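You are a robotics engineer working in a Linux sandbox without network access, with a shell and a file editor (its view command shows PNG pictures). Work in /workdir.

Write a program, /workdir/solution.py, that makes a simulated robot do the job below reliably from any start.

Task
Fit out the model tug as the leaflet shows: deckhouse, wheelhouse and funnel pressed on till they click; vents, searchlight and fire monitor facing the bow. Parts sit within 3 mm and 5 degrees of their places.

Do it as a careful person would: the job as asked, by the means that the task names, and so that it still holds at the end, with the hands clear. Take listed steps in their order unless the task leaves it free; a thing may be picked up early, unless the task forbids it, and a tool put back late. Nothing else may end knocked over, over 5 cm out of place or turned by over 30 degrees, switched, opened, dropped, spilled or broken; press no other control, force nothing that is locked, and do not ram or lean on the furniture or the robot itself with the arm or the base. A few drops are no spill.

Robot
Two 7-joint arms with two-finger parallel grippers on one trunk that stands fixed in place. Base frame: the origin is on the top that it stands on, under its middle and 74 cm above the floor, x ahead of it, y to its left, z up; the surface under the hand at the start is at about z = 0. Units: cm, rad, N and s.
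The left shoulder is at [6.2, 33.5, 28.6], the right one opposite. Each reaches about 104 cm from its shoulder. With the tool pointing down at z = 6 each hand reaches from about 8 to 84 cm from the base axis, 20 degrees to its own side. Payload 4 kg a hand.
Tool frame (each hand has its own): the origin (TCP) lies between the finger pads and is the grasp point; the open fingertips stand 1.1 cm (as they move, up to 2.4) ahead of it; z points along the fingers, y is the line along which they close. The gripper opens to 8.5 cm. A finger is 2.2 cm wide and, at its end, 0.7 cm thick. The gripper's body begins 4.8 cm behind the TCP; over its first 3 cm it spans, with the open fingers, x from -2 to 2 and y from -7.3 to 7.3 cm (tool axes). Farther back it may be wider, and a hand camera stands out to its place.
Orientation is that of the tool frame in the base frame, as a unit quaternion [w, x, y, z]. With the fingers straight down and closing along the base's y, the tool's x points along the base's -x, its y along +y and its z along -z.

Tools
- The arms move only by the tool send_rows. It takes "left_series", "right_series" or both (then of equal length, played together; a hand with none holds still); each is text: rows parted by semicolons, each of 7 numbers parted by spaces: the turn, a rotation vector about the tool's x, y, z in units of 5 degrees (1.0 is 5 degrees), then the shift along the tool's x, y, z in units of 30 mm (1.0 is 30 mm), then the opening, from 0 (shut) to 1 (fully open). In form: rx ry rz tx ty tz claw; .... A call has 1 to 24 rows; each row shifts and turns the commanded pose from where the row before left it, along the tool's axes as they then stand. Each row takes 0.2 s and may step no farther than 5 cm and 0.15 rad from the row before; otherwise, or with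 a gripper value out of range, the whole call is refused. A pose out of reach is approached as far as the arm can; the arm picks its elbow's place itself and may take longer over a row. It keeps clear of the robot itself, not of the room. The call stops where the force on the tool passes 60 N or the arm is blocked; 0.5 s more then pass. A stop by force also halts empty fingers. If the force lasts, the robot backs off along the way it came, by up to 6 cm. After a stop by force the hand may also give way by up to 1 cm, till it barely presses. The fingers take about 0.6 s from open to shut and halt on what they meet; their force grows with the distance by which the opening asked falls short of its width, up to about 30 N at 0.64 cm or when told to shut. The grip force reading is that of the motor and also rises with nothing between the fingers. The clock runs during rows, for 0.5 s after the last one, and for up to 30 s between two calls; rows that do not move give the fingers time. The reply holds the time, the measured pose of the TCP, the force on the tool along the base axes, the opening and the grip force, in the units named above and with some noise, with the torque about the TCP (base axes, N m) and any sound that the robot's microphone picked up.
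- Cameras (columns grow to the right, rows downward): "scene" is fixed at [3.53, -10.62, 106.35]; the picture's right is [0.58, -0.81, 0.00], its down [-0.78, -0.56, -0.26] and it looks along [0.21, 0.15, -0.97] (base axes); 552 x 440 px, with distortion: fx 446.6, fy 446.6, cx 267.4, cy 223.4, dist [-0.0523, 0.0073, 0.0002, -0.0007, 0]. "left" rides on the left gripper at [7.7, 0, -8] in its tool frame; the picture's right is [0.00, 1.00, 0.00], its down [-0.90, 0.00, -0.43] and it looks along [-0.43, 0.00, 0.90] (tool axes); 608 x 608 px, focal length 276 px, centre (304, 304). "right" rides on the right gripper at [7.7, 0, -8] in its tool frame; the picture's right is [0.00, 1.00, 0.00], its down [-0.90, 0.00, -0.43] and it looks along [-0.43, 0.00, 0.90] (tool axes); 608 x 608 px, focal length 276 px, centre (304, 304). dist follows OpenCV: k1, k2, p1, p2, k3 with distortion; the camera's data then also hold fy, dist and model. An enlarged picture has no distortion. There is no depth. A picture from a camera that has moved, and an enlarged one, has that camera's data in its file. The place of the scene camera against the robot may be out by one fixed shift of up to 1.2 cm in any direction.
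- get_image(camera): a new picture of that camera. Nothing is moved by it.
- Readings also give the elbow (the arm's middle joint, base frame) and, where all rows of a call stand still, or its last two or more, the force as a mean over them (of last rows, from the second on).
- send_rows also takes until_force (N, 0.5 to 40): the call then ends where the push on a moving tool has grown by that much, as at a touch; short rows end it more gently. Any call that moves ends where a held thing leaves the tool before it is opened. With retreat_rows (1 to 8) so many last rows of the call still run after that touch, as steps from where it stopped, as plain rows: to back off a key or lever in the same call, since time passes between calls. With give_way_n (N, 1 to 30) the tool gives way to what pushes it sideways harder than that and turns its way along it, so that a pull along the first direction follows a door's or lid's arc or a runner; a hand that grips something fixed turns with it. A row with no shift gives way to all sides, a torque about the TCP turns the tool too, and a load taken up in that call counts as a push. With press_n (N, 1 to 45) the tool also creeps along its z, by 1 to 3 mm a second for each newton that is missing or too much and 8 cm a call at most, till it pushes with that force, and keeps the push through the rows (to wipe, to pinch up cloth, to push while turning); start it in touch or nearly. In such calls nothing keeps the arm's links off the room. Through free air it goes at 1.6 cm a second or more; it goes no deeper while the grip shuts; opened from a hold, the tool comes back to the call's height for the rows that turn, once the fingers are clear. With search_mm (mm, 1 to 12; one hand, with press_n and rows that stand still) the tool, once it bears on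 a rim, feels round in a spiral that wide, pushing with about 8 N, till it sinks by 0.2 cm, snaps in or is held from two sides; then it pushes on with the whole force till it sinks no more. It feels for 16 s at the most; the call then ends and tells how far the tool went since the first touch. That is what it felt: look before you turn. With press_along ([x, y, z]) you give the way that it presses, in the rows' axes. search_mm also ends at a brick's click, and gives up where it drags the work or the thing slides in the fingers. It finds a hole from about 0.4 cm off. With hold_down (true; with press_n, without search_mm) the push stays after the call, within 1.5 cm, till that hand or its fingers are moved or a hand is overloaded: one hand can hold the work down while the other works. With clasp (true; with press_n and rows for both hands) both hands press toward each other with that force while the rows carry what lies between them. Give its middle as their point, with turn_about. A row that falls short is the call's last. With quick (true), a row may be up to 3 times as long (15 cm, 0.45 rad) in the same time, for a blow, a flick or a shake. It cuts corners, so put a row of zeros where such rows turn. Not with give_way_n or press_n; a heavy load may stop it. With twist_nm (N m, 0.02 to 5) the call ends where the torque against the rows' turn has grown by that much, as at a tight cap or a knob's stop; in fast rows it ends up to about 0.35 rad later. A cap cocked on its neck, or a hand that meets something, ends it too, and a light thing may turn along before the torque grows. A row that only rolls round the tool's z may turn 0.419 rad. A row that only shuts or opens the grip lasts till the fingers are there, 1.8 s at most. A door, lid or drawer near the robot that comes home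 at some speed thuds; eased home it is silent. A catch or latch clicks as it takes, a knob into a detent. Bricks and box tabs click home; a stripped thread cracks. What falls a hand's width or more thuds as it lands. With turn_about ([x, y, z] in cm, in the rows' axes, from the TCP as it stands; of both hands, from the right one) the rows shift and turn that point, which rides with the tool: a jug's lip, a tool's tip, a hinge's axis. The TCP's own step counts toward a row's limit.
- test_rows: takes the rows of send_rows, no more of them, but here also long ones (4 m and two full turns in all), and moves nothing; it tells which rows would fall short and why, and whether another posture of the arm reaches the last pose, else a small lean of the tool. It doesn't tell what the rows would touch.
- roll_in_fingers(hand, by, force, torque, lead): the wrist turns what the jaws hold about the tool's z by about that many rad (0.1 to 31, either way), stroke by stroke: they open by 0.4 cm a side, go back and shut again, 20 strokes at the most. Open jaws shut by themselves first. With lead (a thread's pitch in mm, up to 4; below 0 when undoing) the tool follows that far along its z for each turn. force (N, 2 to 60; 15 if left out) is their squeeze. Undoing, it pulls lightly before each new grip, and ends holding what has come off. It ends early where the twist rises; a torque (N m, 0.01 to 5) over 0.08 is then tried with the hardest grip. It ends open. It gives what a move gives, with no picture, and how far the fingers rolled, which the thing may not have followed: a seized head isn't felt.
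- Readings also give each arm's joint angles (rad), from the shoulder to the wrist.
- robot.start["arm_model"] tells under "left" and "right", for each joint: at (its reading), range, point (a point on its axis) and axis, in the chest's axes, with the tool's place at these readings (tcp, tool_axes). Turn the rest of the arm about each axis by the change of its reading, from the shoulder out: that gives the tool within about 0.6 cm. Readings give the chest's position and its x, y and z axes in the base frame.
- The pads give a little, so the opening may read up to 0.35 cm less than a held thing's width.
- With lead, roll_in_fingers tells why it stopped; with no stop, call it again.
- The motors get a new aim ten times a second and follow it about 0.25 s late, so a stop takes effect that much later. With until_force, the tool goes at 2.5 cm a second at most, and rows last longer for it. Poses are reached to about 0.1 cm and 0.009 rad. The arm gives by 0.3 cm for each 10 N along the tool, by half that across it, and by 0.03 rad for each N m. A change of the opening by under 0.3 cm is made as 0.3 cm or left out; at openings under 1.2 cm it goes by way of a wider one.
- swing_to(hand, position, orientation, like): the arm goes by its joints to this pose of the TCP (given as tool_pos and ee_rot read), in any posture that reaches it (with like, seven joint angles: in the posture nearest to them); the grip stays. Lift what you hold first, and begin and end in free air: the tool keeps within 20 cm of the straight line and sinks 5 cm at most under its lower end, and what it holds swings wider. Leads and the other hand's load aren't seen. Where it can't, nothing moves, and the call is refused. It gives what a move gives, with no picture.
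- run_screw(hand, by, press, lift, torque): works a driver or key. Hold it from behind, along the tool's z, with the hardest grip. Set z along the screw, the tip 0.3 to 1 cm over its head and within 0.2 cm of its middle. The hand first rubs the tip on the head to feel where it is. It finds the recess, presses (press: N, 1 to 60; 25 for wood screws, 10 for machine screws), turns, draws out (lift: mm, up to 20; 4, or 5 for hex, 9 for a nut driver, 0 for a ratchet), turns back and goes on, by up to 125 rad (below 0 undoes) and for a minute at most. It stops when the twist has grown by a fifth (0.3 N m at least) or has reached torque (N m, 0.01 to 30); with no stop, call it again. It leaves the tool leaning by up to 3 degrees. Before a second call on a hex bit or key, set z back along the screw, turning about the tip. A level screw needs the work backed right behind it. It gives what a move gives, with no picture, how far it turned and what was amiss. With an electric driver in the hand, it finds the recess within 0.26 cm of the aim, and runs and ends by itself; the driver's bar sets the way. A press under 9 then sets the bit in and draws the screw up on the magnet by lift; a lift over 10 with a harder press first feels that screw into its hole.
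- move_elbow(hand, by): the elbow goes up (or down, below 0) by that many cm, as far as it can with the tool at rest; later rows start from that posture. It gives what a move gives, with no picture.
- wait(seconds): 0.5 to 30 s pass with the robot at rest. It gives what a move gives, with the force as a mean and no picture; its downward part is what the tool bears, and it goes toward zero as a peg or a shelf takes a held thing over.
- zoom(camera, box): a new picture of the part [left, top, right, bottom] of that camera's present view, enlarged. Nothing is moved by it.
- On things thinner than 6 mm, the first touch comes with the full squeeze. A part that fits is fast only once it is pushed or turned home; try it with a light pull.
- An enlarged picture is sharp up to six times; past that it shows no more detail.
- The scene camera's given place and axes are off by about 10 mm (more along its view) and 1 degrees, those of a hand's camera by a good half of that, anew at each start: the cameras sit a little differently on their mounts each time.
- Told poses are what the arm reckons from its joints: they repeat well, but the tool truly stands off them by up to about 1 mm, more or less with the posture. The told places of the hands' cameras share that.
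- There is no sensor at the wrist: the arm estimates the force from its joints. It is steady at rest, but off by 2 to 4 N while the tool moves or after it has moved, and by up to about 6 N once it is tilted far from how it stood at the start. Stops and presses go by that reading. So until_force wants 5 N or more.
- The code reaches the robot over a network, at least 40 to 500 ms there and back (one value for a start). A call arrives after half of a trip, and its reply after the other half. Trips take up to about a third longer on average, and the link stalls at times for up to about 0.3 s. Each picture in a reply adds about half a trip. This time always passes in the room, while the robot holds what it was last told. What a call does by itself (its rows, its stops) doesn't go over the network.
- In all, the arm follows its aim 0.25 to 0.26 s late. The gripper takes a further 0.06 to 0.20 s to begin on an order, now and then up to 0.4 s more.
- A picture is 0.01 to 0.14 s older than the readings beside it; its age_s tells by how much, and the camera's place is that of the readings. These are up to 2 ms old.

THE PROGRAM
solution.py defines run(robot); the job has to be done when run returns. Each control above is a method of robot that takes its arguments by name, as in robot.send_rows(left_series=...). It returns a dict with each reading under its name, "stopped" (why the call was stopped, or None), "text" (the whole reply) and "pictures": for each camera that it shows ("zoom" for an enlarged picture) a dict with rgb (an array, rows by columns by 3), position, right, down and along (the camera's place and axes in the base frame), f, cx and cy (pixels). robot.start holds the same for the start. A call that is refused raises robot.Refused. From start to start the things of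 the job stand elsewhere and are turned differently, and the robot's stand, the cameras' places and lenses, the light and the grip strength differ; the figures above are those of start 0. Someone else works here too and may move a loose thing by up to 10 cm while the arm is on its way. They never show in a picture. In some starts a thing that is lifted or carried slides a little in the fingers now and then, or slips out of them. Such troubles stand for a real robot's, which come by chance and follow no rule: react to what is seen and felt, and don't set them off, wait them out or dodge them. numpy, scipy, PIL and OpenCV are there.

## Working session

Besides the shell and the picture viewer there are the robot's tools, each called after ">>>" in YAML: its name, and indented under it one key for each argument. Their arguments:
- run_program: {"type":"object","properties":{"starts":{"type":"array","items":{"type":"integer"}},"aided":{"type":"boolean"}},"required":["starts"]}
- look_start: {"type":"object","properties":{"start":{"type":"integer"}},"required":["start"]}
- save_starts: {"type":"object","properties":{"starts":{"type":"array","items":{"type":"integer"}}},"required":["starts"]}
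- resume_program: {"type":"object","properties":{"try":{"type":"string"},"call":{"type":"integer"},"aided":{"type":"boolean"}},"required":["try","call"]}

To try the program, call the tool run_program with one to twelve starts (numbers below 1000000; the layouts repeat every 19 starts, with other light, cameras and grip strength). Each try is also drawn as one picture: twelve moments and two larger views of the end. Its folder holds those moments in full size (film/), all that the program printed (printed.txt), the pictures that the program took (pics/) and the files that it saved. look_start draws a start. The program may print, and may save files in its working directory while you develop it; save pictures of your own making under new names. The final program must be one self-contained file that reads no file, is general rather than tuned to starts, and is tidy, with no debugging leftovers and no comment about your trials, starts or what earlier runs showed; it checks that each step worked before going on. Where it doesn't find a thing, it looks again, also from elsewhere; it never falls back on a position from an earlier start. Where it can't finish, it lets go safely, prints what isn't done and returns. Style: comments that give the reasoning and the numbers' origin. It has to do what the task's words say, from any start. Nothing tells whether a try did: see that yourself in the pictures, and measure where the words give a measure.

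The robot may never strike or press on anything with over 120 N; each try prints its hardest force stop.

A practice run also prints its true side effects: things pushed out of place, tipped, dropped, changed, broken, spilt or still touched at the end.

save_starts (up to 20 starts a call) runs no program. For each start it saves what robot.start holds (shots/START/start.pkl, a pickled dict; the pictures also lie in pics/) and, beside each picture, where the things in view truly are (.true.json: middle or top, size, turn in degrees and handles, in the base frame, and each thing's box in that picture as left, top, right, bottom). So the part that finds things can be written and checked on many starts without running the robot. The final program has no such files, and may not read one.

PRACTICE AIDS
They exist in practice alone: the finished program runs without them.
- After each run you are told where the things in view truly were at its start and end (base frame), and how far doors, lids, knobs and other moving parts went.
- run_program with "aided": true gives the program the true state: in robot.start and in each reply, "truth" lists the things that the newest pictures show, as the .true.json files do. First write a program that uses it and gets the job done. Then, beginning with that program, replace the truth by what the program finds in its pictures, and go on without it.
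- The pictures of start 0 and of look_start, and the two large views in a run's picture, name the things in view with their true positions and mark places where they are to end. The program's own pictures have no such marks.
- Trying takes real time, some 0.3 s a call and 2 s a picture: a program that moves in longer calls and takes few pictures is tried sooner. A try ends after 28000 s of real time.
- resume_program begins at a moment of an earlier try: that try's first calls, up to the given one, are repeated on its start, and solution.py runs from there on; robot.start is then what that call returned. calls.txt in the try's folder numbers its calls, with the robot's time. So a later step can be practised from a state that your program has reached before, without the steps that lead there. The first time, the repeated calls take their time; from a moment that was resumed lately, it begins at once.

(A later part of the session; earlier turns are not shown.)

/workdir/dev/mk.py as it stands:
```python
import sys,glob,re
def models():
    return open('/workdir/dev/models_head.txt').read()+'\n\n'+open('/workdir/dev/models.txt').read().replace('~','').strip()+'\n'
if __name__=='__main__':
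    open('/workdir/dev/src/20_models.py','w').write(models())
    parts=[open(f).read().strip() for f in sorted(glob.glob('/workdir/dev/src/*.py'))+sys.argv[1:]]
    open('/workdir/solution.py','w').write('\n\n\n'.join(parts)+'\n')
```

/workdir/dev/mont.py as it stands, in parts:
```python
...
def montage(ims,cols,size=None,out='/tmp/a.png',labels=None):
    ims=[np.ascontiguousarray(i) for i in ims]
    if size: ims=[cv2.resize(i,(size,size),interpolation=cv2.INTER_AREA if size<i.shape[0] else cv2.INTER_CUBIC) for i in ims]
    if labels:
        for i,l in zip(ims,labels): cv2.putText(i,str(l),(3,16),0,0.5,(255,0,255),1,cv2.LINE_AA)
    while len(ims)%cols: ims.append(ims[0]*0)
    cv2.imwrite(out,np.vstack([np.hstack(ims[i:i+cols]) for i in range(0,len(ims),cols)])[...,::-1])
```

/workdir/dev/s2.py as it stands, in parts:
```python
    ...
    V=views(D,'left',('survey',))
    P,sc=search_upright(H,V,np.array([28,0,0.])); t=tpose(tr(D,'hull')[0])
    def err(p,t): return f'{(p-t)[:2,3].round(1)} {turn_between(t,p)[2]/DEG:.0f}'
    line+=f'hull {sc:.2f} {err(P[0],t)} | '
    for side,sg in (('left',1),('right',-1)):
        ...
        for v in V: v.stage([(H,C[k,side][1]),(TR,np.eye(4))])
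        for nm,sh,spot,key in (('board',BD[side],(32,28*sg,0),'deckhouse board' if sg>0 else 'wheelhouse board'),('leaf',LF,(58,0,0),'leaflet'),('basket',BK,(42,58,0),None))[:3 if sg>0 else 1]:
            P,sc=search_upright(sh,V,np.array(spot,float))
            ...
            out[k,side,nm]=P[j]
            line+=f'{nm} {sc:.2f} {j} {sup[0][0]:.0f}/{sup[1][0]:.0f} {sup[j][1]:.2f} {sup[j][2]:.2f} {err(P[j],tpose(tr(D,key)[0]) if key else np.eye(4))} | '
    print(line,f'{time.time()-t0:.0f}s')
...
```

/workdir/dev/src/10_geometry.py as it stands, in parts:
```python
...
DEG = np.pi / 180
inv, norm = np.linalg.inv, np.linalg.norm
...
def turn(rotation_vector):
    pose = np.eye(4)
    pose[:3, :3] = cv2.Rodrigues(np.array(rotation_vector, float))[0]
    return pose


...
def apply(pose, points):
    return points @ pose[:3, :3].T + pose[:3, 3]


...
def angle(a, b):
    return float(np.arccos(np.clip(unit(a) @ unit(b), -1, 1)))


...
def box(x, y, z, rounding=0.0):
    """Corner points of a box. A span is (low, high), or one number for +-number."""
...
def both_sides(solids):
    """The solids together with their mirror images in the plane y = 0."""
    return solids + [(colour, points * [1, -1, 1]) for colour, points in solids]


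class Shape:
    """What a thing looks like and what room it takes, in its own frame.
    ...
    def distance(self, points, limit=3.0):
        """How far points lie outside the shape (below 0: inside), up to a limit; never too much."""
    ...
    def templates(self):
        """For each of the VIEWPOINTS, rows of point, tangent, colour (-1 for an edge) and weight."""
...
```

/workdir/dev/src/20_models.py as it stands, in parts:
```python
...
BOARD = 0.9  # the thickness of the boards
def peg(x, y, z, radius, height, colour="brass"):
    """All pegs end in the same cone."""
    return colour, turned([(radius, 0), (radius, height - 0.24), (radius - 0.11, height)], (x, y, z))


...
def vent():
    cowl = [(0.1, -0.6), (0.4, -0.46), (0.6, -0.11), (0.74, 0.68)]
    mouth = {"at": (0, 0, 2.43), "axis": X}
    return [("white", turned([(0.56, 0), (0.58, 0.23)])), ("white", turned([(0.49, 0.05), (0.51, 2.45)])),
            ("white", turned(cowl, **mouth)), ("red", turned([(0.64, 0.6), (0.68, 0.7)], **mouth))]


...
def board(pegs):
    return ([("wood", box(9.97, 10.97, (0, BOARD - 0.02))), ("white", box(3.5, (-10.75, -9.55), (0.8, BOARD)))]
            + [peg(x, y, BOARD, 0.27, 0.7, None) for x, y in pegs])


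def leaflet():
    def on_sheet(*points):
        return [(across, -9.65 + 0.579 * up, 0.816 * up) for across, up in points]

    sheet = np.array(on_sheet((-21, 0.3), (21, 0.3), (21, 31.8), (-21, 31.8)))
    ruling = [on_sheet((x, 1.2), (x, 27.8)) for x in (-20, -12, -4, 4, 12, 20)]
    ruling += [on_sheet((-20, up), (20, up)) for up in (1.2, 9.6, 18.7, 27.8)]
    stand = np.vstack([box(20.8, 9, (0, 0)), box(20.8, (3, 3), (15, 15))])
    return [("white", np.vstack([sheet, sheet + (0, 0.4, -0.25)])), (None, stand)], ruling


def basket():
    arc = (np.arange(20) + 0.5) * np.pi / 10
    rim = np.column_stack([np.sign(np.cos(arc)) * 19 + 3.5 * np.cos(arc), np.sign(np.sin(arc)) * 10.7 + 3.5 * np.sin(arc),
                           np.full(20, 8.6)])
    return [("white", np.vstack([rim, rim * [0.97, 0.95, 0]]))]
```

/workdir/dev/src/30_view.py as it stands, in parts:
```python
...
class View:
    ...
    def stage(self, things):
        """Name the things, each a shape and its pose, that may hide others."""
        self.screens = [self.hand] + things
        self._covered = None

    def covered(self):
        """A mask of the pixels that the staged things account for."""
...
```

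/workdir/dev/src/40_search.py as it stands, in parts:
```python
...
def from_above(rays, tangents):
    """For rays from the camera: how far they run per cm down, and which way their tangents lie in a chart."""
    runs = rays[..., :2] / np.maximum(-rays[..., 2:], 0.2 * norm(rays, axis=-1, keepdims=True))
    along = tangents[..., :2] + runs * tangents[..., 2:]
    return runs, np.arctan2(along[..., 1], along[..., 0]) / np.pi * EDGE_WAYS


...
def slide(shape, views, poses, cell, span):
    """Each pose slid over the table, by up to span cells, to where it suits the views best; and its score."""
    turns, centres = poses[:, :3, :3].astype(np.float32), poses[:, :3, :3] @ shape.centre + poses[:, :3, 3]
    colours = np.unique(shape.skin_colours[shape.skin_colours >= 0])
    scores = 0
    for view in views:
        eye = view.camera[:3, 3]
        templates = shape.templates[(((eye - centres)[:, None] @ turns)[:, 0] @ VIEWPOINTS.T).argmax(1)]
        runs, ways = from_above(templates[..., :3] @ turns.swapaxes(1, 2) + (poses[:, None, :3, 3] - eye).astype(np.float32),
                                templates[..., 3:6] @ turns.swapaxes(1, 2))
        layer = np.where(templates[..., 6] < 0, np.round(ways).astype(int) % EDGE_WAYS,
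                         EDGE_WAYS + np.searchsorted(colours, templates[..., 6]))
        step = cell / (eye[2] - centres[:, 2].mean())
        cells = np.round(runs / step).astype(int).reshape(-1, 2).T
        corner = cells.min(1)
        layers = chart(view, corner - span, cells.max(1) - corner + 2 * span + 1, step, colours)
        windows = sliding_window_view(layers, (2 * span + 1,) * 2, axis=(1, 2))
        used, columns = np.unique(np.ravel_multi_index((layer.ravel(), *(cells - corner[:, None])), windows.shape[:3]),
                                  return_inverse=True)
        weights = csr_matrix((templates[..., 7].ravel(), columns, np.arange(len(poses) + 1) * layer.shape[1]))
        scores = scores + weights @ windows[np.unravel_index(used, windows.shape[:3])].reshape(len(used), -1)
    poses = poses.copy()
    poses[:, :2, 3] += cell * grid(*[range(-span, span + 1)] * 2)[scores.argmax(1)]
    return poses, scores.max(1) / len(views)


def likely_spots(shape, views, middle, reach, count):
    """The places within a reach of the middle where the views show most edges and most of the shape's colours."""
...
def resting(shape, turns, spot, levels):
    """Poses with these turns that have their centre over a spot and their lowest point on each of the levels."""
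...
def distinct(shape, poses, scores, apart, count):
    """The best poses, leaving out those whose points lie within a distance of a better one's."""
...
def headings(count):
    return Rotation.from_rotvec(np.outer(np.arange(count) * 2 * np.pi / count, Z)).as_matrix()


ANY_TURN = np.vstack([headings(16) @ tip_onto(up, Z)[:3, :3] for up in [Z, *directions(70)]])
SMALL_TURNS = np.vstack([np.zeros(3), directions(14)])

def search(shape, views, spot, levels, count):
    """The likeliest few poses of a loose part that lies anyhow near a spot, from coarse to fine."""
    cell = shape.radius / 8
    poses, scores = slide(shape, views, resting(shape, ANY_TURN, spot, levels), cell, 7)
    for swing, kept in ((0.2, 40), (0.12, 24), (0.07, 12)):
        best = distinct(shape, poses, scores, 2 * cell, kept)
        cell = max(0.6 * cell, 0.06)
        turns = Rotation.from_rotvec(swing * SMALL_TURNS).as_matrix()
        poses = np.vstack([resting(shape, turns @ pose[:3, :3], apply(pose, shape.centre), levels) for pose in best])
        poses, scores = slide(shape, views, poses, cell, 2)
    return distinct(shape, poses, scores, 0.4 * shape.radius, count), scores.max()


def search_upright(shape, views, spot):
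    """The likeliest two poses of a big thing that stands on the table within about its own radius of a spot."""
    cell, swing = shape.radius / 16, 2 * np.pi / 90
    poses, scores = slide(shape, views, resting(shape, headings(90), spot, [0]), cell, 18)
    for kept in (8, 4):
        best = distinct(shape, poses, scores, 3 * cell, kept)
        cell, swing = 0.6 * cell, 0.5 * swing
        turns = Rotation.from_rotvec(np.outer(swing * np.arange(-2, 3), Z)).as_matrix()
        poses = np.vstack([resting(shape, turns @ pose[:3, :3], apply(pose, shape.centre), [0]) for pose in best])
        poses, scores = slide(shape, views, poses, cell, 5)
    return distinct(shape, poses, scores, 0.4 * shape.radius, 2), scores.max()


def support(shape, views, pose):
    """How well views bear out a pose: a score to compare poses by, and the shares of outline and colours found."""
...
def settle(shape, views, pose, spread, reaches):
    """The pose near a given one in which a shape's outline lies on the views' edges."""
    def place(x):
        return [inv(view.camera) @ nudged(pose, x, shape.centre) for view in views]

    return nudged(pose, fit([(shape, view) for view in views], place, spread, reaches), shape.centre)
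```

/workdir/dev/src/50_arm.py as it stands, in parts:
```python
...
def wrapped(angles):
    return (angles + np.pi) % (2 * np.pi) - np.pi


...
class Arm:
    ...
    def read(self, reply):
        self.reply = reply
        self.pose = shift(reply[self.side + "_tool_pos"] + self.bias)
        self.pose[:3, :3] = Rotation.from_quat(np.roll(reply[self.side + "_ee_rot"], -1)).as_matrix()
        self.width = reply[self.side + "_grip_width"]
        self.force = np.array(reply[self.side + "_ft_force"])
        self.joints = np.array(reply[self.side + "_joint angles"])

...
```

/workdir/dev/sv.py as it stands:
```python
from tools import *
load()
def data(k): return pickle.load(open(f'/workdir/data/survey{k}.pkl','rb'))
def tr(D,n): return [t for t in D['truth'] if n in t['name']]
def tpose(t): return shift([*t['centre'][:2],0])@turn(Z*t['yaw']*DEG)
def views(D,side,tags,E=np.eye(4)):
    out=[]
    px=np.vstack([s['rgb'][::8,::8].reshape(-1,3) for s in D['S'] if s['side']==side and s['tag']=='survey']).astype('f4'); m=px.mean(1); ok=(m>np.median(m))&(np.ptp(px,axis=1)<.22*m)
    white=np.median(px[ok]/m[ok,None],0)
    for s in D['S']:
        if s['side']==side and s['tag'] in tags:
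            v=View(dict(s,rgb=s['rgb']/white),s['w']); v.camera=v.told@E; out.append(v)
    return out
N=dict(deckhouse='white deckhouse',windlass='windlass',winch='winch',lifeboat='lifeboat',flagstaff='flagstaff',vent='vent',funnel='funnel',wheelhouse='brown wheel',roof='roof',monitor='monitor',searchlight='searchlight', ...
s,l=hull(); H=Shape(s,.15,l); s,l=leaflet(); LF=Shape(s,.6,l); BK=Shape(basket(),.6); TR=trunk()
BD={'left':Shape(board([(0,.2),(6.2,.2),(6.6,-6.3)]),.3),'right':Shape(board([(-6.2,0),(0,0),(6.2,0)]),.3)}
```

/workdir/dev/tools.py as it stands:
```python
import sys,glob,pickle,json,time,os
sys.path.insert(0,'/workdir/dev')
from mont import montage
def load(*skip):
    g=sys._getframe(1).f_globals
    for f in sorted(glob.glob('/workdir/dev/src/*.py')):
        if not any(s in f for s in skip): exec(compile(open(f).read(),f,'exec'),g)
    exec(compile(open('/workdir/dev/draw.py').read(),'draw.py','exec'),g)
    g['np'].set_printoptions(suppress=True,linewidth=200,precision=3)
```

View /tmp/a.png

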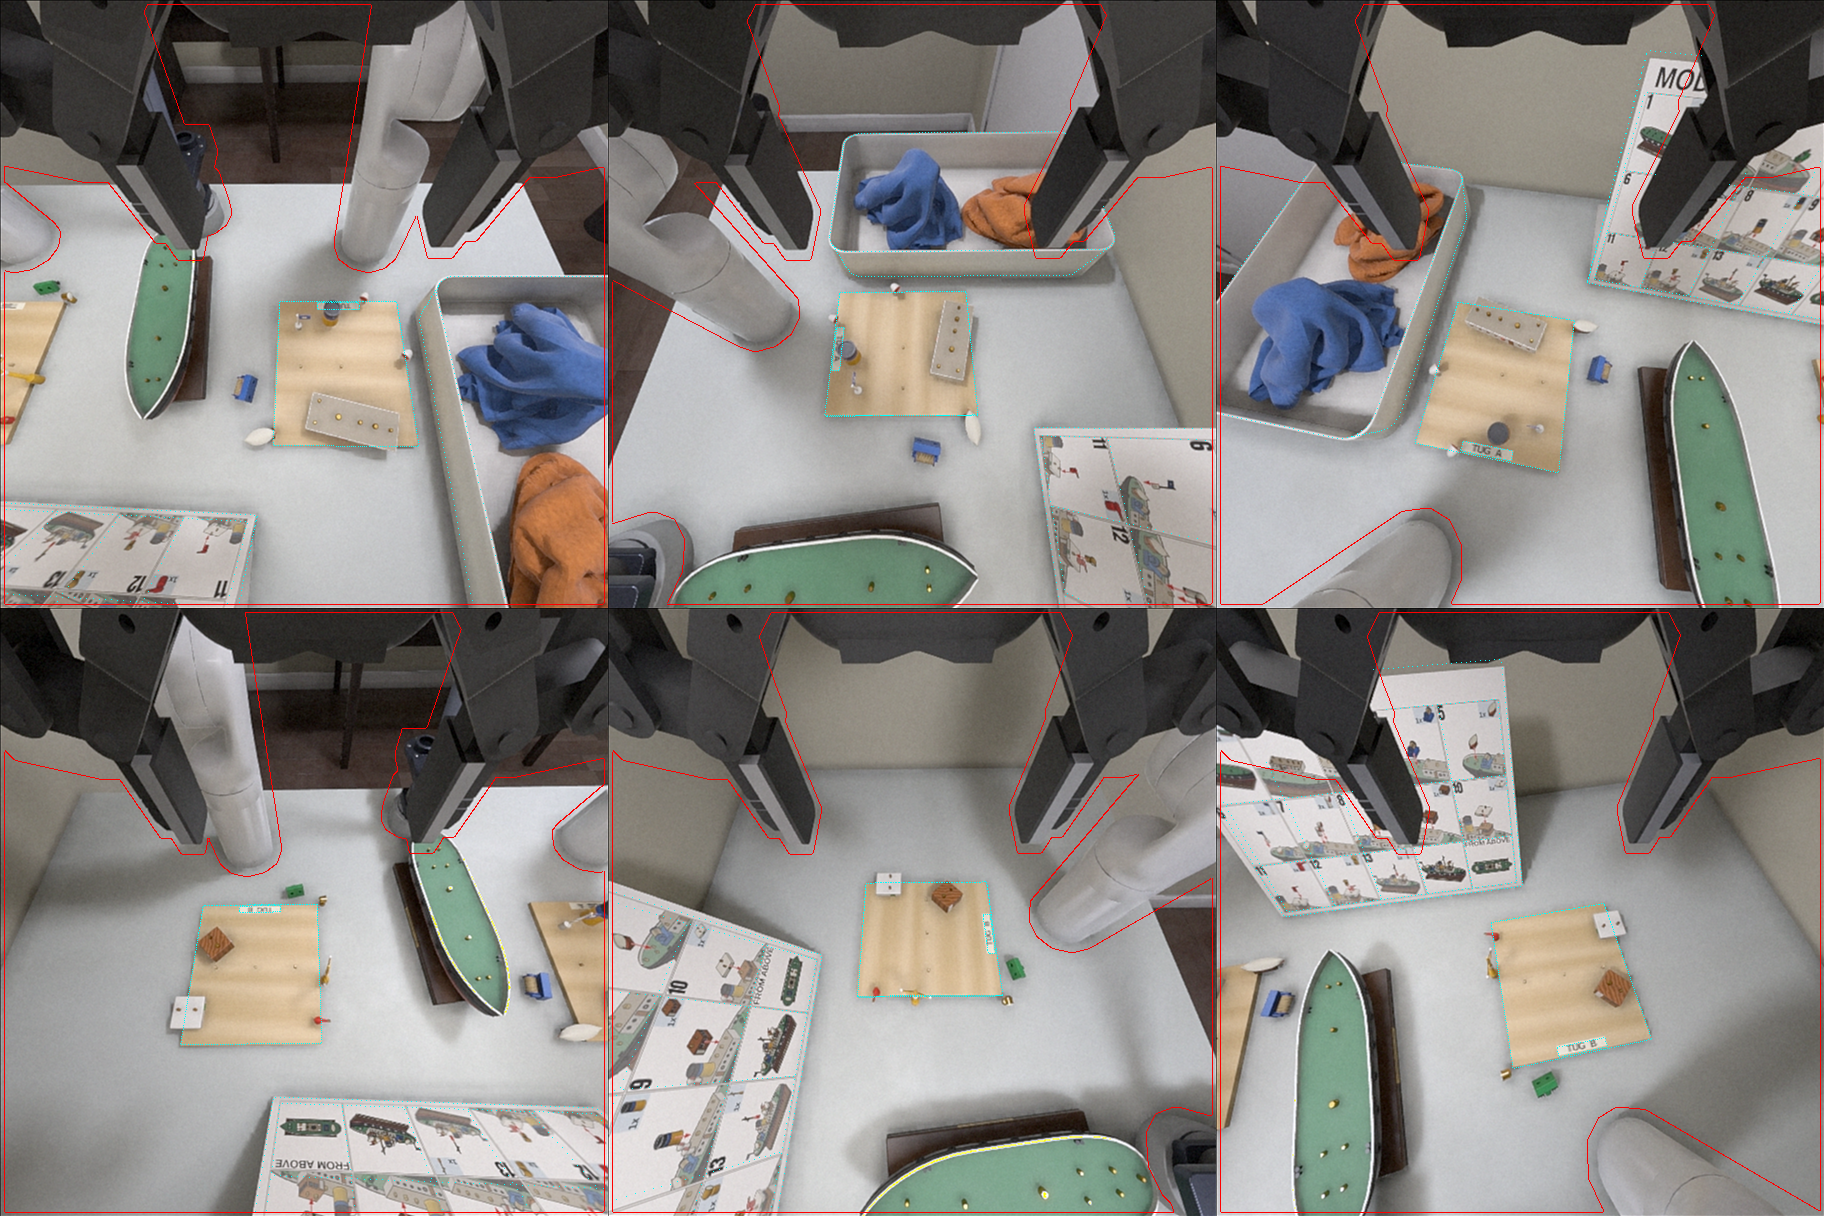

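```bash
cd /workdir/dev; python3 - <<'E'
s=open('models.txt').read()
a=s.index('def leaflet():'); b=s.index('def basket')
s=s[:a]+'''def leaflet():
    """It leans back on a stand. From over the table only its lowest row of pictures is seen."""
    def on_sheet(*points):
        return np.array([(across, -9.65 + 0.579 * up, 0.816 * up) for across, up in points])

    def sheet(top):
        corners = on_sheet((-21, 0.3), (21, 0.3), (21, top), (-21, top))
        return np.vstack([corners, corners + (0, 0.4, -0.25)])

    ruling = [on_sheet((x, 1.2), (x, 9.6)) for x in (-20, -12, -4, 4, 12, 20)] + [on_sheet((-20, 1.2), (20, 1.2))]
    stand = np.vstack([box(20.8, 9, (0, 0)), box(20.8, (3, 3), (15, 15))])
    return [("white", sheet(9.6)), (None, sheet(31.8)), (None, stand)], ruling


'''+s[b:]
open('models.txt','w').write(s)
s=open('src/40_search.py').read()
s=s.replace('''        runs, ways = from_above(templates[..., :3] @ turns.swapaxes(1, 2) + (poses[:, None, :3, 3] - eye).astype(np.float32),
                                templates[..., 3:6] @ turns.swapaxes(1, 2))
''','''        rays = templates[..., :3] @ turns.swapaxes(1, 2) + (poses[:, None, :3, 3] - eye).astype(np.float32)
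        runs, ways = from_above(rays, templates[..., 3:6] @ turns.swapaxes(1, 2))
''')
s=s.replace("step = cell / (eye[2] - centres[:, 2].mean())","step = cell / np.average(-rays[..., 2], weights=templates[..., 7])")
s=s.replace('''    cell, swing = shape.radius / 16, 2 * np.pi / 90
    poses, scores = slide(shape, views, resting(shape, headings(90), spot, [0]), cell, 18)
    for kept in (8, 4):''','''    cell, swing = 0.9, 3 * DEG
    poses, scores = slide(shape, views, resting(shape, headings(120), spot, [0]), cell, 17)
    for kept in (20, 8):''')
s=s.replace("within about its own radius of a spot","within 15 cm of a spot")
open('src/40_search.py','w').write(s)
s=open('s2.py').read()
s=s.replace("{sup[1][0]:.0f}","{sup[-1][0]:.0f}").replace("[:3 if sg>0 else 1]","[:3 if sg>0 else 2]")
open('s2.py','w').write(s)
E
python3 mk.py; OMP_NUM_THREADS=1 python3 s2.py $(seq 0 18)
```

```text
0 hull 0.95 [-0.1 -0.8] 1 | board 0.75 0 153/125 0.73 0.84 [-0.  -0.1] -0 | leaf 0.49 0 89/89 0.56 0.90 [-0.3 -0.2] -0 | basket 0.25 0 -77/-91 0.49 0.58 [41.  54.1] 0 | board 0.80 0 226/182 0.82 0.92 [0.1 0. ] 0 | leaf 0.62 0 118/118 0.51 0.90 [-0.2  0.1] -0 |  10s
1 hull 0.99 [0.4 0.1] 2 | board 0.80 0 162/136 0.77 0.85 [-0.1  0.1] -0 | leaf 0.44 0 80/80 0.59 0.91 [-0.4 -0.1] -0 | basket 0.25 0 -63/-83 0.58 0.59 [45.9 54.2] 0 | board 0.88 0 201/179 0.84 0.89 [-0.1  0.1] -0 | leaf 0.63 0 120/120 0.65 0.86 [-0.2 -0. ] -1 |  6s
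2 hull 1.21 [ 0.3 -0.4] -1 | board 0.79 0 199/184 0.77 0.89 [0.  0.1] -0 | leaf 0.45 0 63/52 0.52 0.89 [-0.2 -0.1] 0 | basket 0.22 0 -48/-67 0.39 0.62 [46.1 54.3] -0 | board 0.78 0 235/192 0.77 0.94 [-0. -0.] -0 | leaf 0.58 0 108/13 0.62 0.88 [-0.3 -0. ] 0 |  5s
3 hull 1.26 [-0.1  0.8] -1 | board 0.80 0 133/90 0.79 0.81 [0.  0.2] -0 | leaf 0.57 0 107/38 0.49 0.89 [-0.1  0.1] 0 | basket 0.07 1 -10/-10 0.31 0.68 [45.4 63.9] -1 | board 0.81 0 233/180 0.73 0.94 [ 0. -0.] 0 | leaf 0.43 0 60/42 0.67 0.89 [-0.3  0.1] 0 |  5s
4 hull 1.42 [-0.1  0.8] 0 | board 0.80 0 163/150 0.79 0.85 [-0.  0.] -0 | leaf 0.61 0 116/116 0.57 0.90 [-0.3  0.1] -0 | basket 0.15 1 -40/-35 0.36 0.64 [41.1 59.1] -0 | board 0.81 1 173/198 0.77 0.89 [ 0.1 -0.1] -0 | leaf 0.64 0 100/100 0.52 0.88 [-0.2 -0. ] -0 |  6s
5 hull 0.93 [1.  0.5] 0 | board 0.83 0 199/173 0.81 0.88 [-0.  0.] 0 | leaf 0.59 0 115/28 0.62 0.87 [-0.3 -0.1] -0 | basket 0.24 1 -94/-78 0.54 0.56 [37.7 62.4] 90 | board 0.84 0 243/197 0.82 0.94 [ 0.2 -0. ] -0 | leaf 0.44 0 66/66 0.58 0.87 [-0.2  0.3] -0 |  6s
6 hull 1.11 [-0.1  0.2] -1 | board 0.70 0 144/110 0.69 0.83 [-0.   0.2] 0 | leaf 0.58 0 93/26 0.58 0.90 [-0.2  0.1] -0 | basket 0.22 1 -71/-59 0.51 0.60 [46.  54.3] 180 | board 0.85 0 234/194 0.79 0.93 [-0.  0.] -0 | leaf 0.59 0 83/78 0.65 0.86 [-0.2 -0. ] -0 |  6s
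7 hull 1.14 [-0.   0.7] 0 | board 0.81 0 137/103 0.73 0.82 [-0.1 -0.1] 0 | leaf 0.67 0 117/37 0.60 0.88 [-0.3 -0.2] 0 | basket 0.16 1 -32/-14 0.46 0.66 [46.  58.9] -0 | board 0.84 0 203/182 0.78 0.89 [0.1 0.1] -0 | leaf 0.40 0 61/20 0.63 0.87 [-0.2  0.2] 0 |  8s
8 hull 1.49 [-0.1 -0.3] -0 | board 0.73 0 187/175 0.67 0.89 [-0.  -0.1] -0 | leaf 0.57 0 102/70 0.61 0.89 [-0.3 -0.3] 0 | basket 0.15 1 -13/-3 0.33 0.70 [46.1 58.7] 179 | board 0.80 0 235/190 0.79 0.93 [-0. -0.] -0 | leaf 0.58 0 104/33 0.63 0.90 [-0.3  0. ] 0 |  7s
9 hull 0.78 [ 0.5 -0.2] -178 | board 0.72 0 187/138 0.72 0.88 [0. 0.] -0 | leaf 0.48 0 92/18 0.54 0.87 [-0.2 -0.1] -0 | basket 0.24 1 -98/-91 0.54 0.53 [37.8 62.4] 90 | board 0.79 0 199/168 0.78 0.89 [ 0. -0.] -0 | leaf 0.47 0 71/71 0.61 0.87 [-0.2  0.1] -0 |  5s
10 hull 1.45 [0.5 0.6] 1 | board 0.82 0 171/138 0.75 0.86 [-0.1  0.1] -0 | leaf 0.64 0 110/110 0.53 0.87 [-0.3  0. ] -0 | basket 0.12 0 -14/-26 0.29 0.67 [40.7 63.9] -1 | board 0.83 0 231/199 0.71 0.94 [0.1 0. ] 0 | leaf 0.64 0 80/25 0.59 0.87 [-0.1  0.2] -0 |  4s
11 hull 1.42 [-0.   0.2] 1 | board 0.81 0 164/134 0.74 0.85 [0. 0.] 0 | leaf 0.39 0 79/10 0.62 0.90 [-0.2 -0. ] -0 | basket 0.24 0 -58/-85 0.61 0.59 [46.  54.1] 0 | board 0.82 0 237/195 0.74 0.94 [0.1 0. ] -0 | leaf 0.56 0 92/92 0.61 0.88 [-0.   0.2] -0 |  5s
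12 hull 0.97 [0.3 0.3] 0 | board 0.78 0 179/144 0.79 0.86 [ 0.1 -0.1] 0 | leaf 0.53 0 98/33 0.58 0.89 [-0.1 -0.2] 0 | basket 0.23 0 -68/-111 0.61 0.59 [41.2 54. ] -0 | board 0.84 1 180/202 0.71 0.91 [0.1 0.1] -0 | leaf 0.56 0 106/106 0.48 0.90 [-0.1  0.1] 0 |  4s
13 hull 1.42 [-0.  -0.2] 1 | board 0.79 0 153/140 0.71 0.85 [-0.   0.1] 0 | leaf 0.63 0 124/54 0.54 0.90 [-0.2 -0. ] -0 | basket 0.10 1 -33/-19 0.29 0.64 [41.  63.9] 179 | board 0.77 0 204/182 0.70 0.91 [-0. -0.] 0 | leaf 0.52 0 84/84 0.52 0.89 [-0.2  0.2] -0 |  4s
14 hull 1.11 [0.3 0.2] 0 | board 0.81 0 150/126 0.69 0.84 [-0.  0.] 0 | leaf 0.50 0 95/23 0.57 0.87 [-0.2 -0.2] -0 | basket 0.16 1 -29/-17 0.36 0.66 [46. 59.] 180 | board 0.80 0 220/184 0.77 0.91 [0.2 0.1] 0 | leaf 0.38 0 50/50 0.61 0.84 [-0.1  0.2] -0 |  5s
15 hull 1.41 [-0.3 -0.4] 1 | board 0.77 1 118/132 0.76 0.81 [-0.1  0.1] -0 | leaf 0.49 0 84/21 0.57 0.90 [-0.2  0. ] -0 | basket 0.08 1 -4/0 0.31 0.72 [45.5 63.8] 179 | board 0.78 0 200/158 0.62 0.91 [ 0.  -0.5] -0 | leaf 0.47 0 72/23 0.50 0.88 [ 0.  -0.4] -1 |  4s
16 hull 1.10 [-0.3  0.1] -1 | board 0.74 0 173/152 0.77 0.86 [ 0.1 -0.1] 0 | leaf 0.41 0 68/11 0.61 0.87 [-0.1 -0.2] 0 | basket 0.25 1 -69/-64 0.60 0.58 [37.8 62.3] 90 | board 0.78 0 209/208 0.79 0.90 [0.  0.1] 0 | leaf 0.56 0 104/104 0.62 0.89 [-0.2  0.2] 0 |  4s
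17 hull 1.08 [0.4 0.7] -0 | board 0.75 0 170/126 0.74 0.86 [0. 0.] 0 | leaf 0.46 0 79/79 0.57 0.89 [-0.2 -0.1] -0 | basket 0.27 0 -72/-84 0.59 0.59 [41.  54.2] 0 | board 0.79 0 202/186 0.76 0.90 [ 0.  -0.1] -0 | leaf 0.69 0 115/115 0.58 0.87 [-0.2 -0. ] -0 |  4s
18 hull 1.41 [0.4 0.4] -0 | board 0.82 0 229/210 0.77 0.93 [ 0.1 -0.1] -0 | leaf 0.50 0 98/98 0.50 0.90 [-0.2 -0.3] -0 | basket 0.17 0 -5/-28 0.46 0.68 [41.1 58.9] -0 | board 0.73 0 232/193 0.78 0.93 [0.  0.1] 0 | leaf 0.61 0 116/116 0.51 0.90 [-0.2  0.1] -0 |  4s
```

```bash
cd /workdir/dev; python3 - <<'E'
s=open('models.txt').read()
a=s.index('def basket():')
s=s[:a]+'''def basket():
    arc = (np.arange(21) + 0.5) * np.pi / 10
    rim = np.column_stack([np.sign(np.cos(arc)) * 19 + 3.5 * np.cos(arc), np.sign(np.sin(arc)) * 10.7 + 3.5 * np.sin(arc),
                           np.full(21, 8.6)])
    wall = ("white", np.vstack([box(19, (13.7, 14.2), (8.6, 8.62)), box(19, (13, 13.5), (0, 0))]))
    return both_sides([wall]) + [(None, np.vstack([rim, rim * [0.97, 0.95, 0]]))], [rim]
'''
s=s.replace("peg(x, y, BOARD, 0.27, 0.7, None)",'peg(x, y, BOARD, 0.25, 0.7, "wood")')
open('models.txt','w').write(s)
s=open('sv.py').read()
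s=s.replace("BK=Shape(basket(),.6)","s,l=basket(); BK=Shape(s,.6,l)")
open('sv.py','w').write(s)
s=open('src/40_search.py').read()
a=s.index('def search(shape'); b=s.index('def search_upright')
s=s[:a]+'''def search(shape, views, spots, ground, count):
    """The likeliest few poses of a loose part that lies anyhow near one of the spots, from coarse to fine.

    ground lists the things, each a shape, its pose and the level of its top, that it may lie on besides the table.
    """
    levels = sorted({0, *(level for _, _, level in ground)})
    probes = shape.corners[::len(shape.corners) // 24 + 1]

    def attempt(poses, cell, span):
        poses, scores = slide(shape, views, poses, cell, span)
        points = probes @ poses[:, :3, :3].swapaxes(1, 2) + poses[:, None, :3, 3]
        gaps = points[..., 2].min(1)
        for thing, pose, _ in ground:
            gaps = np.minimum(gaps, thing.distance(apply(inv(pose), points.reshape(-1, 3))).reshape(len(poses), -1).min(1))
        return poses, scores - 0.3 * np.maximum(np.abs(gaps) - cell - 0.2, 0)  # it neither floats nor sinks in

    coarse = [attempt(resting(shape, ANY_TURN, spot, levels), shape.radius / 8, 7) for spot in spots]
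    coarse.sort(key=lambda found: -found[1].max())
    fine = []
    for poses, scores in coarse[:3]:
        cell = shape.radius / 8
        if scores.max() > coarse[0][1].max() - 0.2:
            for swing, kept in ((0.2, 40), (0.12, 24), (0.07, 12)):
                best = distinct(shape, poses, scores, max(2 * cell, 0.2 * shape.radius), kept)
                cell = max(0.6 * cell, 0.06)
                turns = Rotation.from_rotvec(swing * SMALL_TURNS).as_matrix()
                poses, scores = attempt(np.vstack([resting(shape, turns @ pose[:3, :3], apply(pose, shape.centre), levels)
                                                   for pose in best]), cell, 2)
            fine.append((poses, scores))
    return distinct(shape, *map(np.concatenate, zip(*fine)), 0.4 * shape.radius, count)


'''+s[b:]
s=s.replace("    return distinct(shape, poses, scores, 0.4 * shape.radius, 2), scores.max()","    return [poses[scores.argmax()] @ turn(Z * half) for half in (0, np.pi)]")
s=s.replace("The likeliest two poses of a big thing that stands on the table within 15 cm of a spot.","The likeliest pose, both ways round, of a big thing that stands on the table within 15 cm of a spot.")
open('src/40_search.py','w').write(s)
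s=open('s2.py').read()
s=s.replace("P,sc=search_upright","sc=0;P=search_upright").replace("{sc:.2f} ","").replace("line+=f'{nm}","if nm!='leaf': line+=f'{nm}")
open('s2.py','w').write(s)
E
cat > s1.py <<'E'
from sv import *
C=pickle.load(open('cal19.pkl','rb')); F=pickle.load(open('furn.pkl','rb'))
SH={n:Shape(globals()[n]()) for n in N}
order={'left':'funnel winch deckhouse lifeboat flagstaff vent vent'.split(),'right':'wheelhouse windlass monitor mast roof searchlight'.split()}
for k in map(int,sys.argv[1:]):
    D=data(k); t0=time.time(); line=f'{k}: '; out=[]
    for side,sg in (('left',1),('right',-1)):
        V=views(D,side,('survey',),C[k,side][0])
        things=[(H,C[k,side][1]),(LF,F[k,side,'leaf']),(BK,F[k,'left','basket']),(TR,np.eye(4))]
        for n in order[side]:
            sh=SH[n]
            for v in V: v.stage(things)
            spots=likely_spots(sh,V,np.array([32,27.*sg,1.8]),24,6)
            P=search(sh,V,spots,[(BD[side],F[k,side,'board'],BOARD)],6)
            P=[settle(sh,V,p,[.2,.2,.2,.1,.1,.1],[.3,.2]) for p in P]
            sup=[support(sh,V,p) for p in P]; j=np.argmax([s[0] for s in sup]); p=P[j]
            c=apply(p,sh.centre); t=min(tr(D,N[n]),key=lambda t:norm(c-t['centre']))
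            ds=[norm((s-t['centre'])[:2])/sh.radius for s in spots]; i=np.argmax(np.array(ds)<.9)
            sym=2 if n in 'windlass winch lifeboat mast' else 1
            dy=0 if n=='funnel' else round(wrapped(sym*(np.arctan2(p[1,0],p[0,0])-t['yaw']*DEG))/DEG/sym); dt=round(angle(p[:3,2],Z)/DEG)-t['tilt']
            line+=f'{n[:4]}{i}:{sup[j][1]*100:.0f}/{sup[j][2]*100:.0f} '
            if norm(c-t['centre'])>.5 or abs(dt)>10 or abs(dy)>15: line+=f"[{(c-t['centre']).round(1)} t{t['tilt']}{dt:+} y{dy} d{min(ds):.1f}] "
            things=things+[(sh if n!='vent' else Shape(vent()),p)]; out.append((n,side,p))
    pickle.dump(out,open(f'/workdir/data/found{k}.pkl','wb'))
    print(line,f'{time.time()-t0:.0f}s',flush=True)
E
python3 mk.py; export OMP_NUM_THREADS=1; python3 s2.py $(seq 0 18) | cut -d'|' -f2-; (python3 s1.py $(seq 0 9) > /tmp/o1 2>&1 & python3 s1.py $(seq 10 18) > /tmp/o2 2>&1; wait); cat /tmp/o1 /tmp/o2
```

```text
 board 0 171/136 0.71 0.86 [-0.  -0.1] -0 | basket 1 37/40 0.33 0.95 [41.1 53.8] 179 | board 0 226/186 0.80 0.92 [0.1 0. ] 0 |  8s
 board 0 160/126 0.75 0.84 [-0.1  0.1] -0 | basket 1 41/42 0.41 0.94 [45.9 54.1] 180 | board 0 224/182 0.83 0.91 [-0.1  0.1] -0 |  5s
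 board 0 205/162 0.74 0.90 [0.  0.1] -0 | basket 1 28/30 0.29 0.93 [46.1 54. ] 180 | board 0 232/203 0.76 0.93 [-0. -0.] -0 |  4s
 board 0 124/108 0.76 0.80 [0.  0.2] -0 | basket 0 31/30 0.29 0.95 [42. 64.] 180 | board 0 228/203 0.71 0.93 [ 0. -0.] 0 |  4s
 board 0 180/133 0.76 0.87 [-0.  0.] -0 | basket 1 35/35 0.34 0.90 [41.1 58.8] -0 | board 1 171/205 0.76 0.90 [ 0.1 -0.1] -0 |  5s
 board 0 199/162 0.78 0.88 [-0.  0.] 0 | basket 1 47/49 0.53 0.90 [46.  53.8] -180 | board 0 248/209 0.81 0.94 [ 0.2 -0. ] -0 |  5s
 board 0 131/115 0.67 0.82 [-0.   0.2] 0 | basket 1 29/34 0.32 0.94 [46.1 54. ] 180 | board 0 237/197 0.78 0.93 [-0.  0.] -0 |  4s
 board 0 127/121 0.71 0.81 [-0.1 -0.1] 0 | basket 1 41/41 0.35 0.93 [43.2 58.6] -0 | board 0 198/180 0.76 0.88 [0.1 0.1] -0 |  5s
 board 0 196/164 0.66 0.90 [-0.  -0.1] -0 | basket 0 43/42 0.30 0.94 [42.9 58.6] 180 | board 0 231/192 0.76 0.92 [-0. -0.] -0 |  5s
 board 0 182/149 0.70 0.88 [0. 0.] -0 | basket 1 51/53 0.50 0.95 [46.1 53.7] -180 | board 0 195/175 0.76 0.89 [ 0. -0.] -0 |  5s
 board 0 170/135 0.72 0.86 [-0.1  0.1] -0 | basket 1 24/25 0.31 0.87 [38.9 63.9] 180 | board 0 227/198 0.70 0.93 [0.1 0. ] 0 |  4s
 board 0 160/120 0.72 0.85 [0. 0.] 0 | basket 0 45/45 0.45 0.94 [46.  53.7] 0 | board 0 221/191 0.73 0.92 [0.1 0. ] -0 |  4s
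 board 0 195/143 0.77 0.88 [ 0.1 -0.1] 0 | basket 0 40/39 0.40 0.92 [41.2 53.6] -0 | board 1 186/217 0.70 0.92 [0.1 0.1] -0 |  4s
 board 0 167/136 0.69 0.86 [-0.   0.1] 0 | basket 1 18/19 0.34 0.84 [37.9 63.8] -180 | board 0 214/183 0.68 0.92 [-0. -0.] 0 |  4s
 board 0 155/132 0.67 0.85 [-0.  0.] 0 | basket 0 37/37 0.33 0.92 [42.4 58.8] 180 | board 0 231/205 0.76 0.92 [0.2 0.1] 0 |  4s
 board 0 137/111 0.73 0.82 [-0.1  0.1] -0 | basket 0 22/21 0.41 0.86 [46.  63.8] -180 | board 0 201/163 0.60 0.91 [ 0.  -0.5] -0 |  4s
 board 0 192/155 0.75 0.88 [ 0.1 -0.1] 0 | basket 1 30/32 0.33 0.93 [46.2 53.7] 180 | board 0 218/206 0.77 0.91 [0.  0.1] 0 |  4s
 board 0 176/125 0.71 0.87 [0. 0.] 0 | basket 1 59/64 0.56 0.95 [41.  53.7] -180 | board 0 209/174 0.74 0.91 [ 0.  -0.1] -0 |  5s
 board 0 236/209 0.74 0.94 [ 0.1 -0.1] -0 | basket 1 44/45 0.32 0.93 [39.2 58.6] -0 | board 0 239/197 0.75 0.94 [0.  0.1] 0 |  4s
0: funn1:79/70 winc0:72/91 deck0:76/95 life2:72/89 flag2:66/74 vent1:67/84 vent0:65/85 whee0:69/51 wind0:65/89 moni0:68/88 mast1:64/69 roof1:76/97 sear0:60/65  50s
1: funn2:72/86 winc0:67/90 deck1:76/94 life5:81/95 flag2:42/80 [[-4.3  7.1 -2.2] t0+106 y-32 d0.2] vent0:66/84 vent1:56/96 [[ 2.5  0.5 -0.7] t0+91 y41 d0.1] whee0:70/76 wind0:51/86 moni0:71/93 mast0:70/72 roof1:71/98 sear0:69/76  45s
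2: funn0:24/14 [[-6.8  9.9 -0.9] t0+18 y0 d3.4] winc0:21/53 [[-0.6  0.1  0.1] t0+78 y-70 d1.9] deck0:68/90 life5:78/94 flag3:60/77 vent5:61/94 vent1:53/95 [[ 0.2 -9.7 -1.7] t0+108 y110 d0.2] whee0:71/81 wind0:51/86 moni0:68/94 mast0:67/80 roof0:80/96 sear0:61/82  44s
3: funn2:77/73 winc0:66/87 deck0:64/93 life1:76/93 flag1:59/80 vent1:58/91 vent0:54/94 [[ 2.4 -3.7  0.2] t89+9 y159 d1.4] whee0:68/72 wind0:51/86 moni0:66/92 mast1:71/71 roof0:71/96 sear0:62/80  46s
4: funn1:76/88 winc0:72/88 deck0:76/94 life1:81/95 flag2:69/76 vent1:56/97 [[ 1.6 -4.5 -0.9] t0+88 y-171 d0.1] vent2:67/95 whee0:69/49 wind0:42/84 moni0:65/91 mast0:67/78 roof2:70/96 sear0:62/57  45s
5: funn1:78/87 winc0:69/89 deck0:84/92 life4:82/96 flag2:42/74 [[-4.5  4.9 -2.5] t0+111 y-157 d0.2] vent0:78/86 vent2:59/97 whee0:71/77 wind0:69/74 [[ 0.1 -0.1 -1. ] t0+177 y0 d0.1] moni0:68/94 mast0:72/80 roof0:82/97 sear0:57/80  45s
6: funn2:76/59 winc0:63/91 deck0:71/93 life4:78/96 flag0:64/79 vent2:70/93 vent1:62/88 whee0:71/68 wind0:61/89 moni0:71/92 mast0:68/82 roof0:80/97 sear0:67/92  42s
7: funn1:78/55 winc0:70/89 deck0:82/94 life0:80/90 flag0:67/80 vent2:59/94 [[-7.5 10.1 -1.6] t0+107 y91 d0.1] vent0:62/89 whee0:63/77 wind0:64/73 [[ 0.  0. -1.] t0+177 y0 d0.1] moni0:69/93 mast0:66/82 roof1:72/97 sear0:58/62  38s
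8: funn1:77/57 winc0:66/90 deck0:80/94 life0:73/89 flag0:66/80 vent2:61/94 vent0:63/83 whee0:72/69 wind0:44/87 moni0:63/85 mast1:66/79 roof0:75/95 sear0:56/84  39s
9: funn2:81/78 winc0:61/91 deck0:72/94 life3:80/95 flag1:65/78 vent0:50/97 [[ 0.7  2.  -1.5] t0+95 y158 d0.5] vent1:57/88 whee0:70/58 wind0:64/76 [[ 0.  -0.1 -0.9] t0+176 y0 d0.2] moni0:64/92 mast1:68/86 roof0:62/96 sear0:67/90  42s
10: funn1:79/87 winc0:62/91 deck0:79/94 life2:76/93 flag2:70/72 vent1:63/90 vent1:56/97 [[-12.4   5.5  -1.6] t0+94 y-84 d0.1] whee0:69/37 wind0:46/83 moni0:68/92 mast0:63/79 roof1:71/98 sear0:51/78  46s
11: funn2:82/70 winc0:65/92 deck0:79/93 life4:80/95 flag2:68/79 vent0:54/95 [[ 1.6  4.6 -0.9] t0+89 y-59 d0.5] vent0:58/86 whee0:72/75 wind0:66/74 [[ 0.  0. -1.] t0+175 y0 d0.3] moni0:67/92 mast0:67/80 roof0:82/97 sear0:61/78  44s
12: funn1:78/65 winc0:67/89 deck0:79/95 life0:82/60 flag2:71/77 vent1:57/92 [[ 0.3  6.6 -1.9] t0+89 y124 d0.3] vent0:76/86 whee0:70/72 wind0:43/88 moni0:68/94 mast0:66/83 roof0:66/96 sear0:57/77  45s
13: funn1:78/89 winc0:68/88 deck0:79/92 life4:80/95 flag3:41/81 [[-4.2  5.9 -1.8] t0+123 y-155 d0.2] vent0:49/96 [[-0.4  9.8 -0.9] t0+92 y-114 d0.3] vent0:58/94 whee0:70/77 wind0:67/74 [[-0. -0. -1.] t0+179 y0 d0.1] moni0:63/85 mast0:63/79 roof2:71/97 sear0:61/72  45s
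14: funn1:79/62 winc0:67/87 deck0:79/94 life4:80/96 flag2:65/78 vent2:68/94 vent1:56/94 [[-0.4  4.5 -1.6] t0+113 y-31 d0.1] whee0:68/78 wind0:48/83 moni0:67/91 mast0:68/75 roof2:67/97 sear0:59/74  45s
15: funn1:79/60 winc0:64/91 deck0:73/94 life0:80/70 flag1:61/77 vent0:69/87 vent0:61/83 whee0:70/70 wind0:68/70 [[-0.1 -0.5 -0.8] t0+177 y0 d0.3] moni0:64/87 [[ 0.  -0.5  0.3] t0+1 y-2 d0.2] mast0:63/76 [[-0.  -0.6  0.3] t0+0 y-1 d0.3] roof1:67/97 [[-0.  -0.5  0.3] t0+1 y0 d0.6] sear0:51/78 [[ 0.  -0.5  0.2] t0+2 y0 d0.4]  41s
16: funn2:80/77 winc0:65/86 deck0:79/94 life4:81/95 flag2:66/78 vent1:54/95 [[-9.4  8.5 -1.6] t0+79 y92 d0.2] vent0:68/90 whee0:67/82 wind0:43/86 moni0:65/80 mast0:66/78 roof1:71/97 sear0:67/74  45s
17: funn2:81/72 winc0:69/90 deck0:81/93 life3:77/94 flag1:68/78 vent1:66/88 vent0:60/91 whee0:72/78 wind0:52/77 moni0:69/92 mast0:69/79 roof2:70/96 sear0:64/86  41s
18: funn1:71/80 winc0:67/90 deck0:76/94 life0:75/75 flag2:40/89 [[-4.3  5.6 -2.6] t0+78 y122 d0.2] vent1:63/92 vent1:60/84 whee0:68/45 wind0:70/72 [[-0.   0.1 -0.9] t0+177 y0 d0.1] moni0:68/90 mast0:70/77 roof1:70/97 sear0:61/75  39s
```

```bash
cd /workdir/dev; cat > /tmp/t.py <<'E'
import sys; sys.path.insert(0,'/workdir/dev')
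from sv import *
C=pickle.load(open('cal19.pkl','rb')); F=pickle.load(open('furn.pkl','rb'))
ims=[]
for k in (2,3):
    D=data(k); side='left'
    print([(t['name'],t['centre']) for t in D['truth'] if t['centre'][1]>10])
    for v in views(D,side,('survey',),C[k,side][0]):
        v.stage([(H,C[k,side][1]),(LF,F[k,side,'leaf']),(BK,F[k,'left','basket']),(TR,np.eye(4))])
        im=v.rgb.clip(0,255).astype('u1'); e=cv2.dilate(cv2.Canny(v.covered()*255,10,20),None)>0; im[e]=(255,0,0)
        n=max(im.shape[:2]); o=np.zeros((n,n,3),'u1'); o[:im.shape[0],:im.shape[1]]=im; ims.append(o)
montage(ims,4,480)
E
OMP_NUM_THREADS=1 python3 /tmp/t.py
```

```text
[('cowl vent', [24.0, 36.9, 2.5]), ('cowl vent', [23.1, 15.3, 0.6]), ('blue towing winch', [28.0, 33.7, 2.3]), ('orange lifeboat', [28.1, 27.5, 2.0]), ('flagstaff', [28.1, 21.6, 3.6]), ('white deckhouse', [46.4, 30.1, 2.3]), ('yellow funnel', [34.7, 23.7, 3.2]), ('deckhouse board', [34.3, 27.6, 0.8]), ('blue t-shirt', [35.9, 55.1, 3.9])]
[('cowl vent', [22.1, 37.3, 0.6]), ('cowl vent', [32.4, 31.9, 2.5]), ('blue towing winch', [27.5, 33.1, 2.3]), ('orange lifeboat', [33.5, 36.0, 2.0]), ('flagstaff', [28.9, 28.3, 3.6]), ('white deckhouse', [41.5, 35.5, 2.5]), ('yellow funnel', [45.3, 26.4, 3.2]), ('tug leaflet', [60.4, 12.2, 13.3]), ('deckhouse board', [34.5, 34.8, 0.8])]
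```

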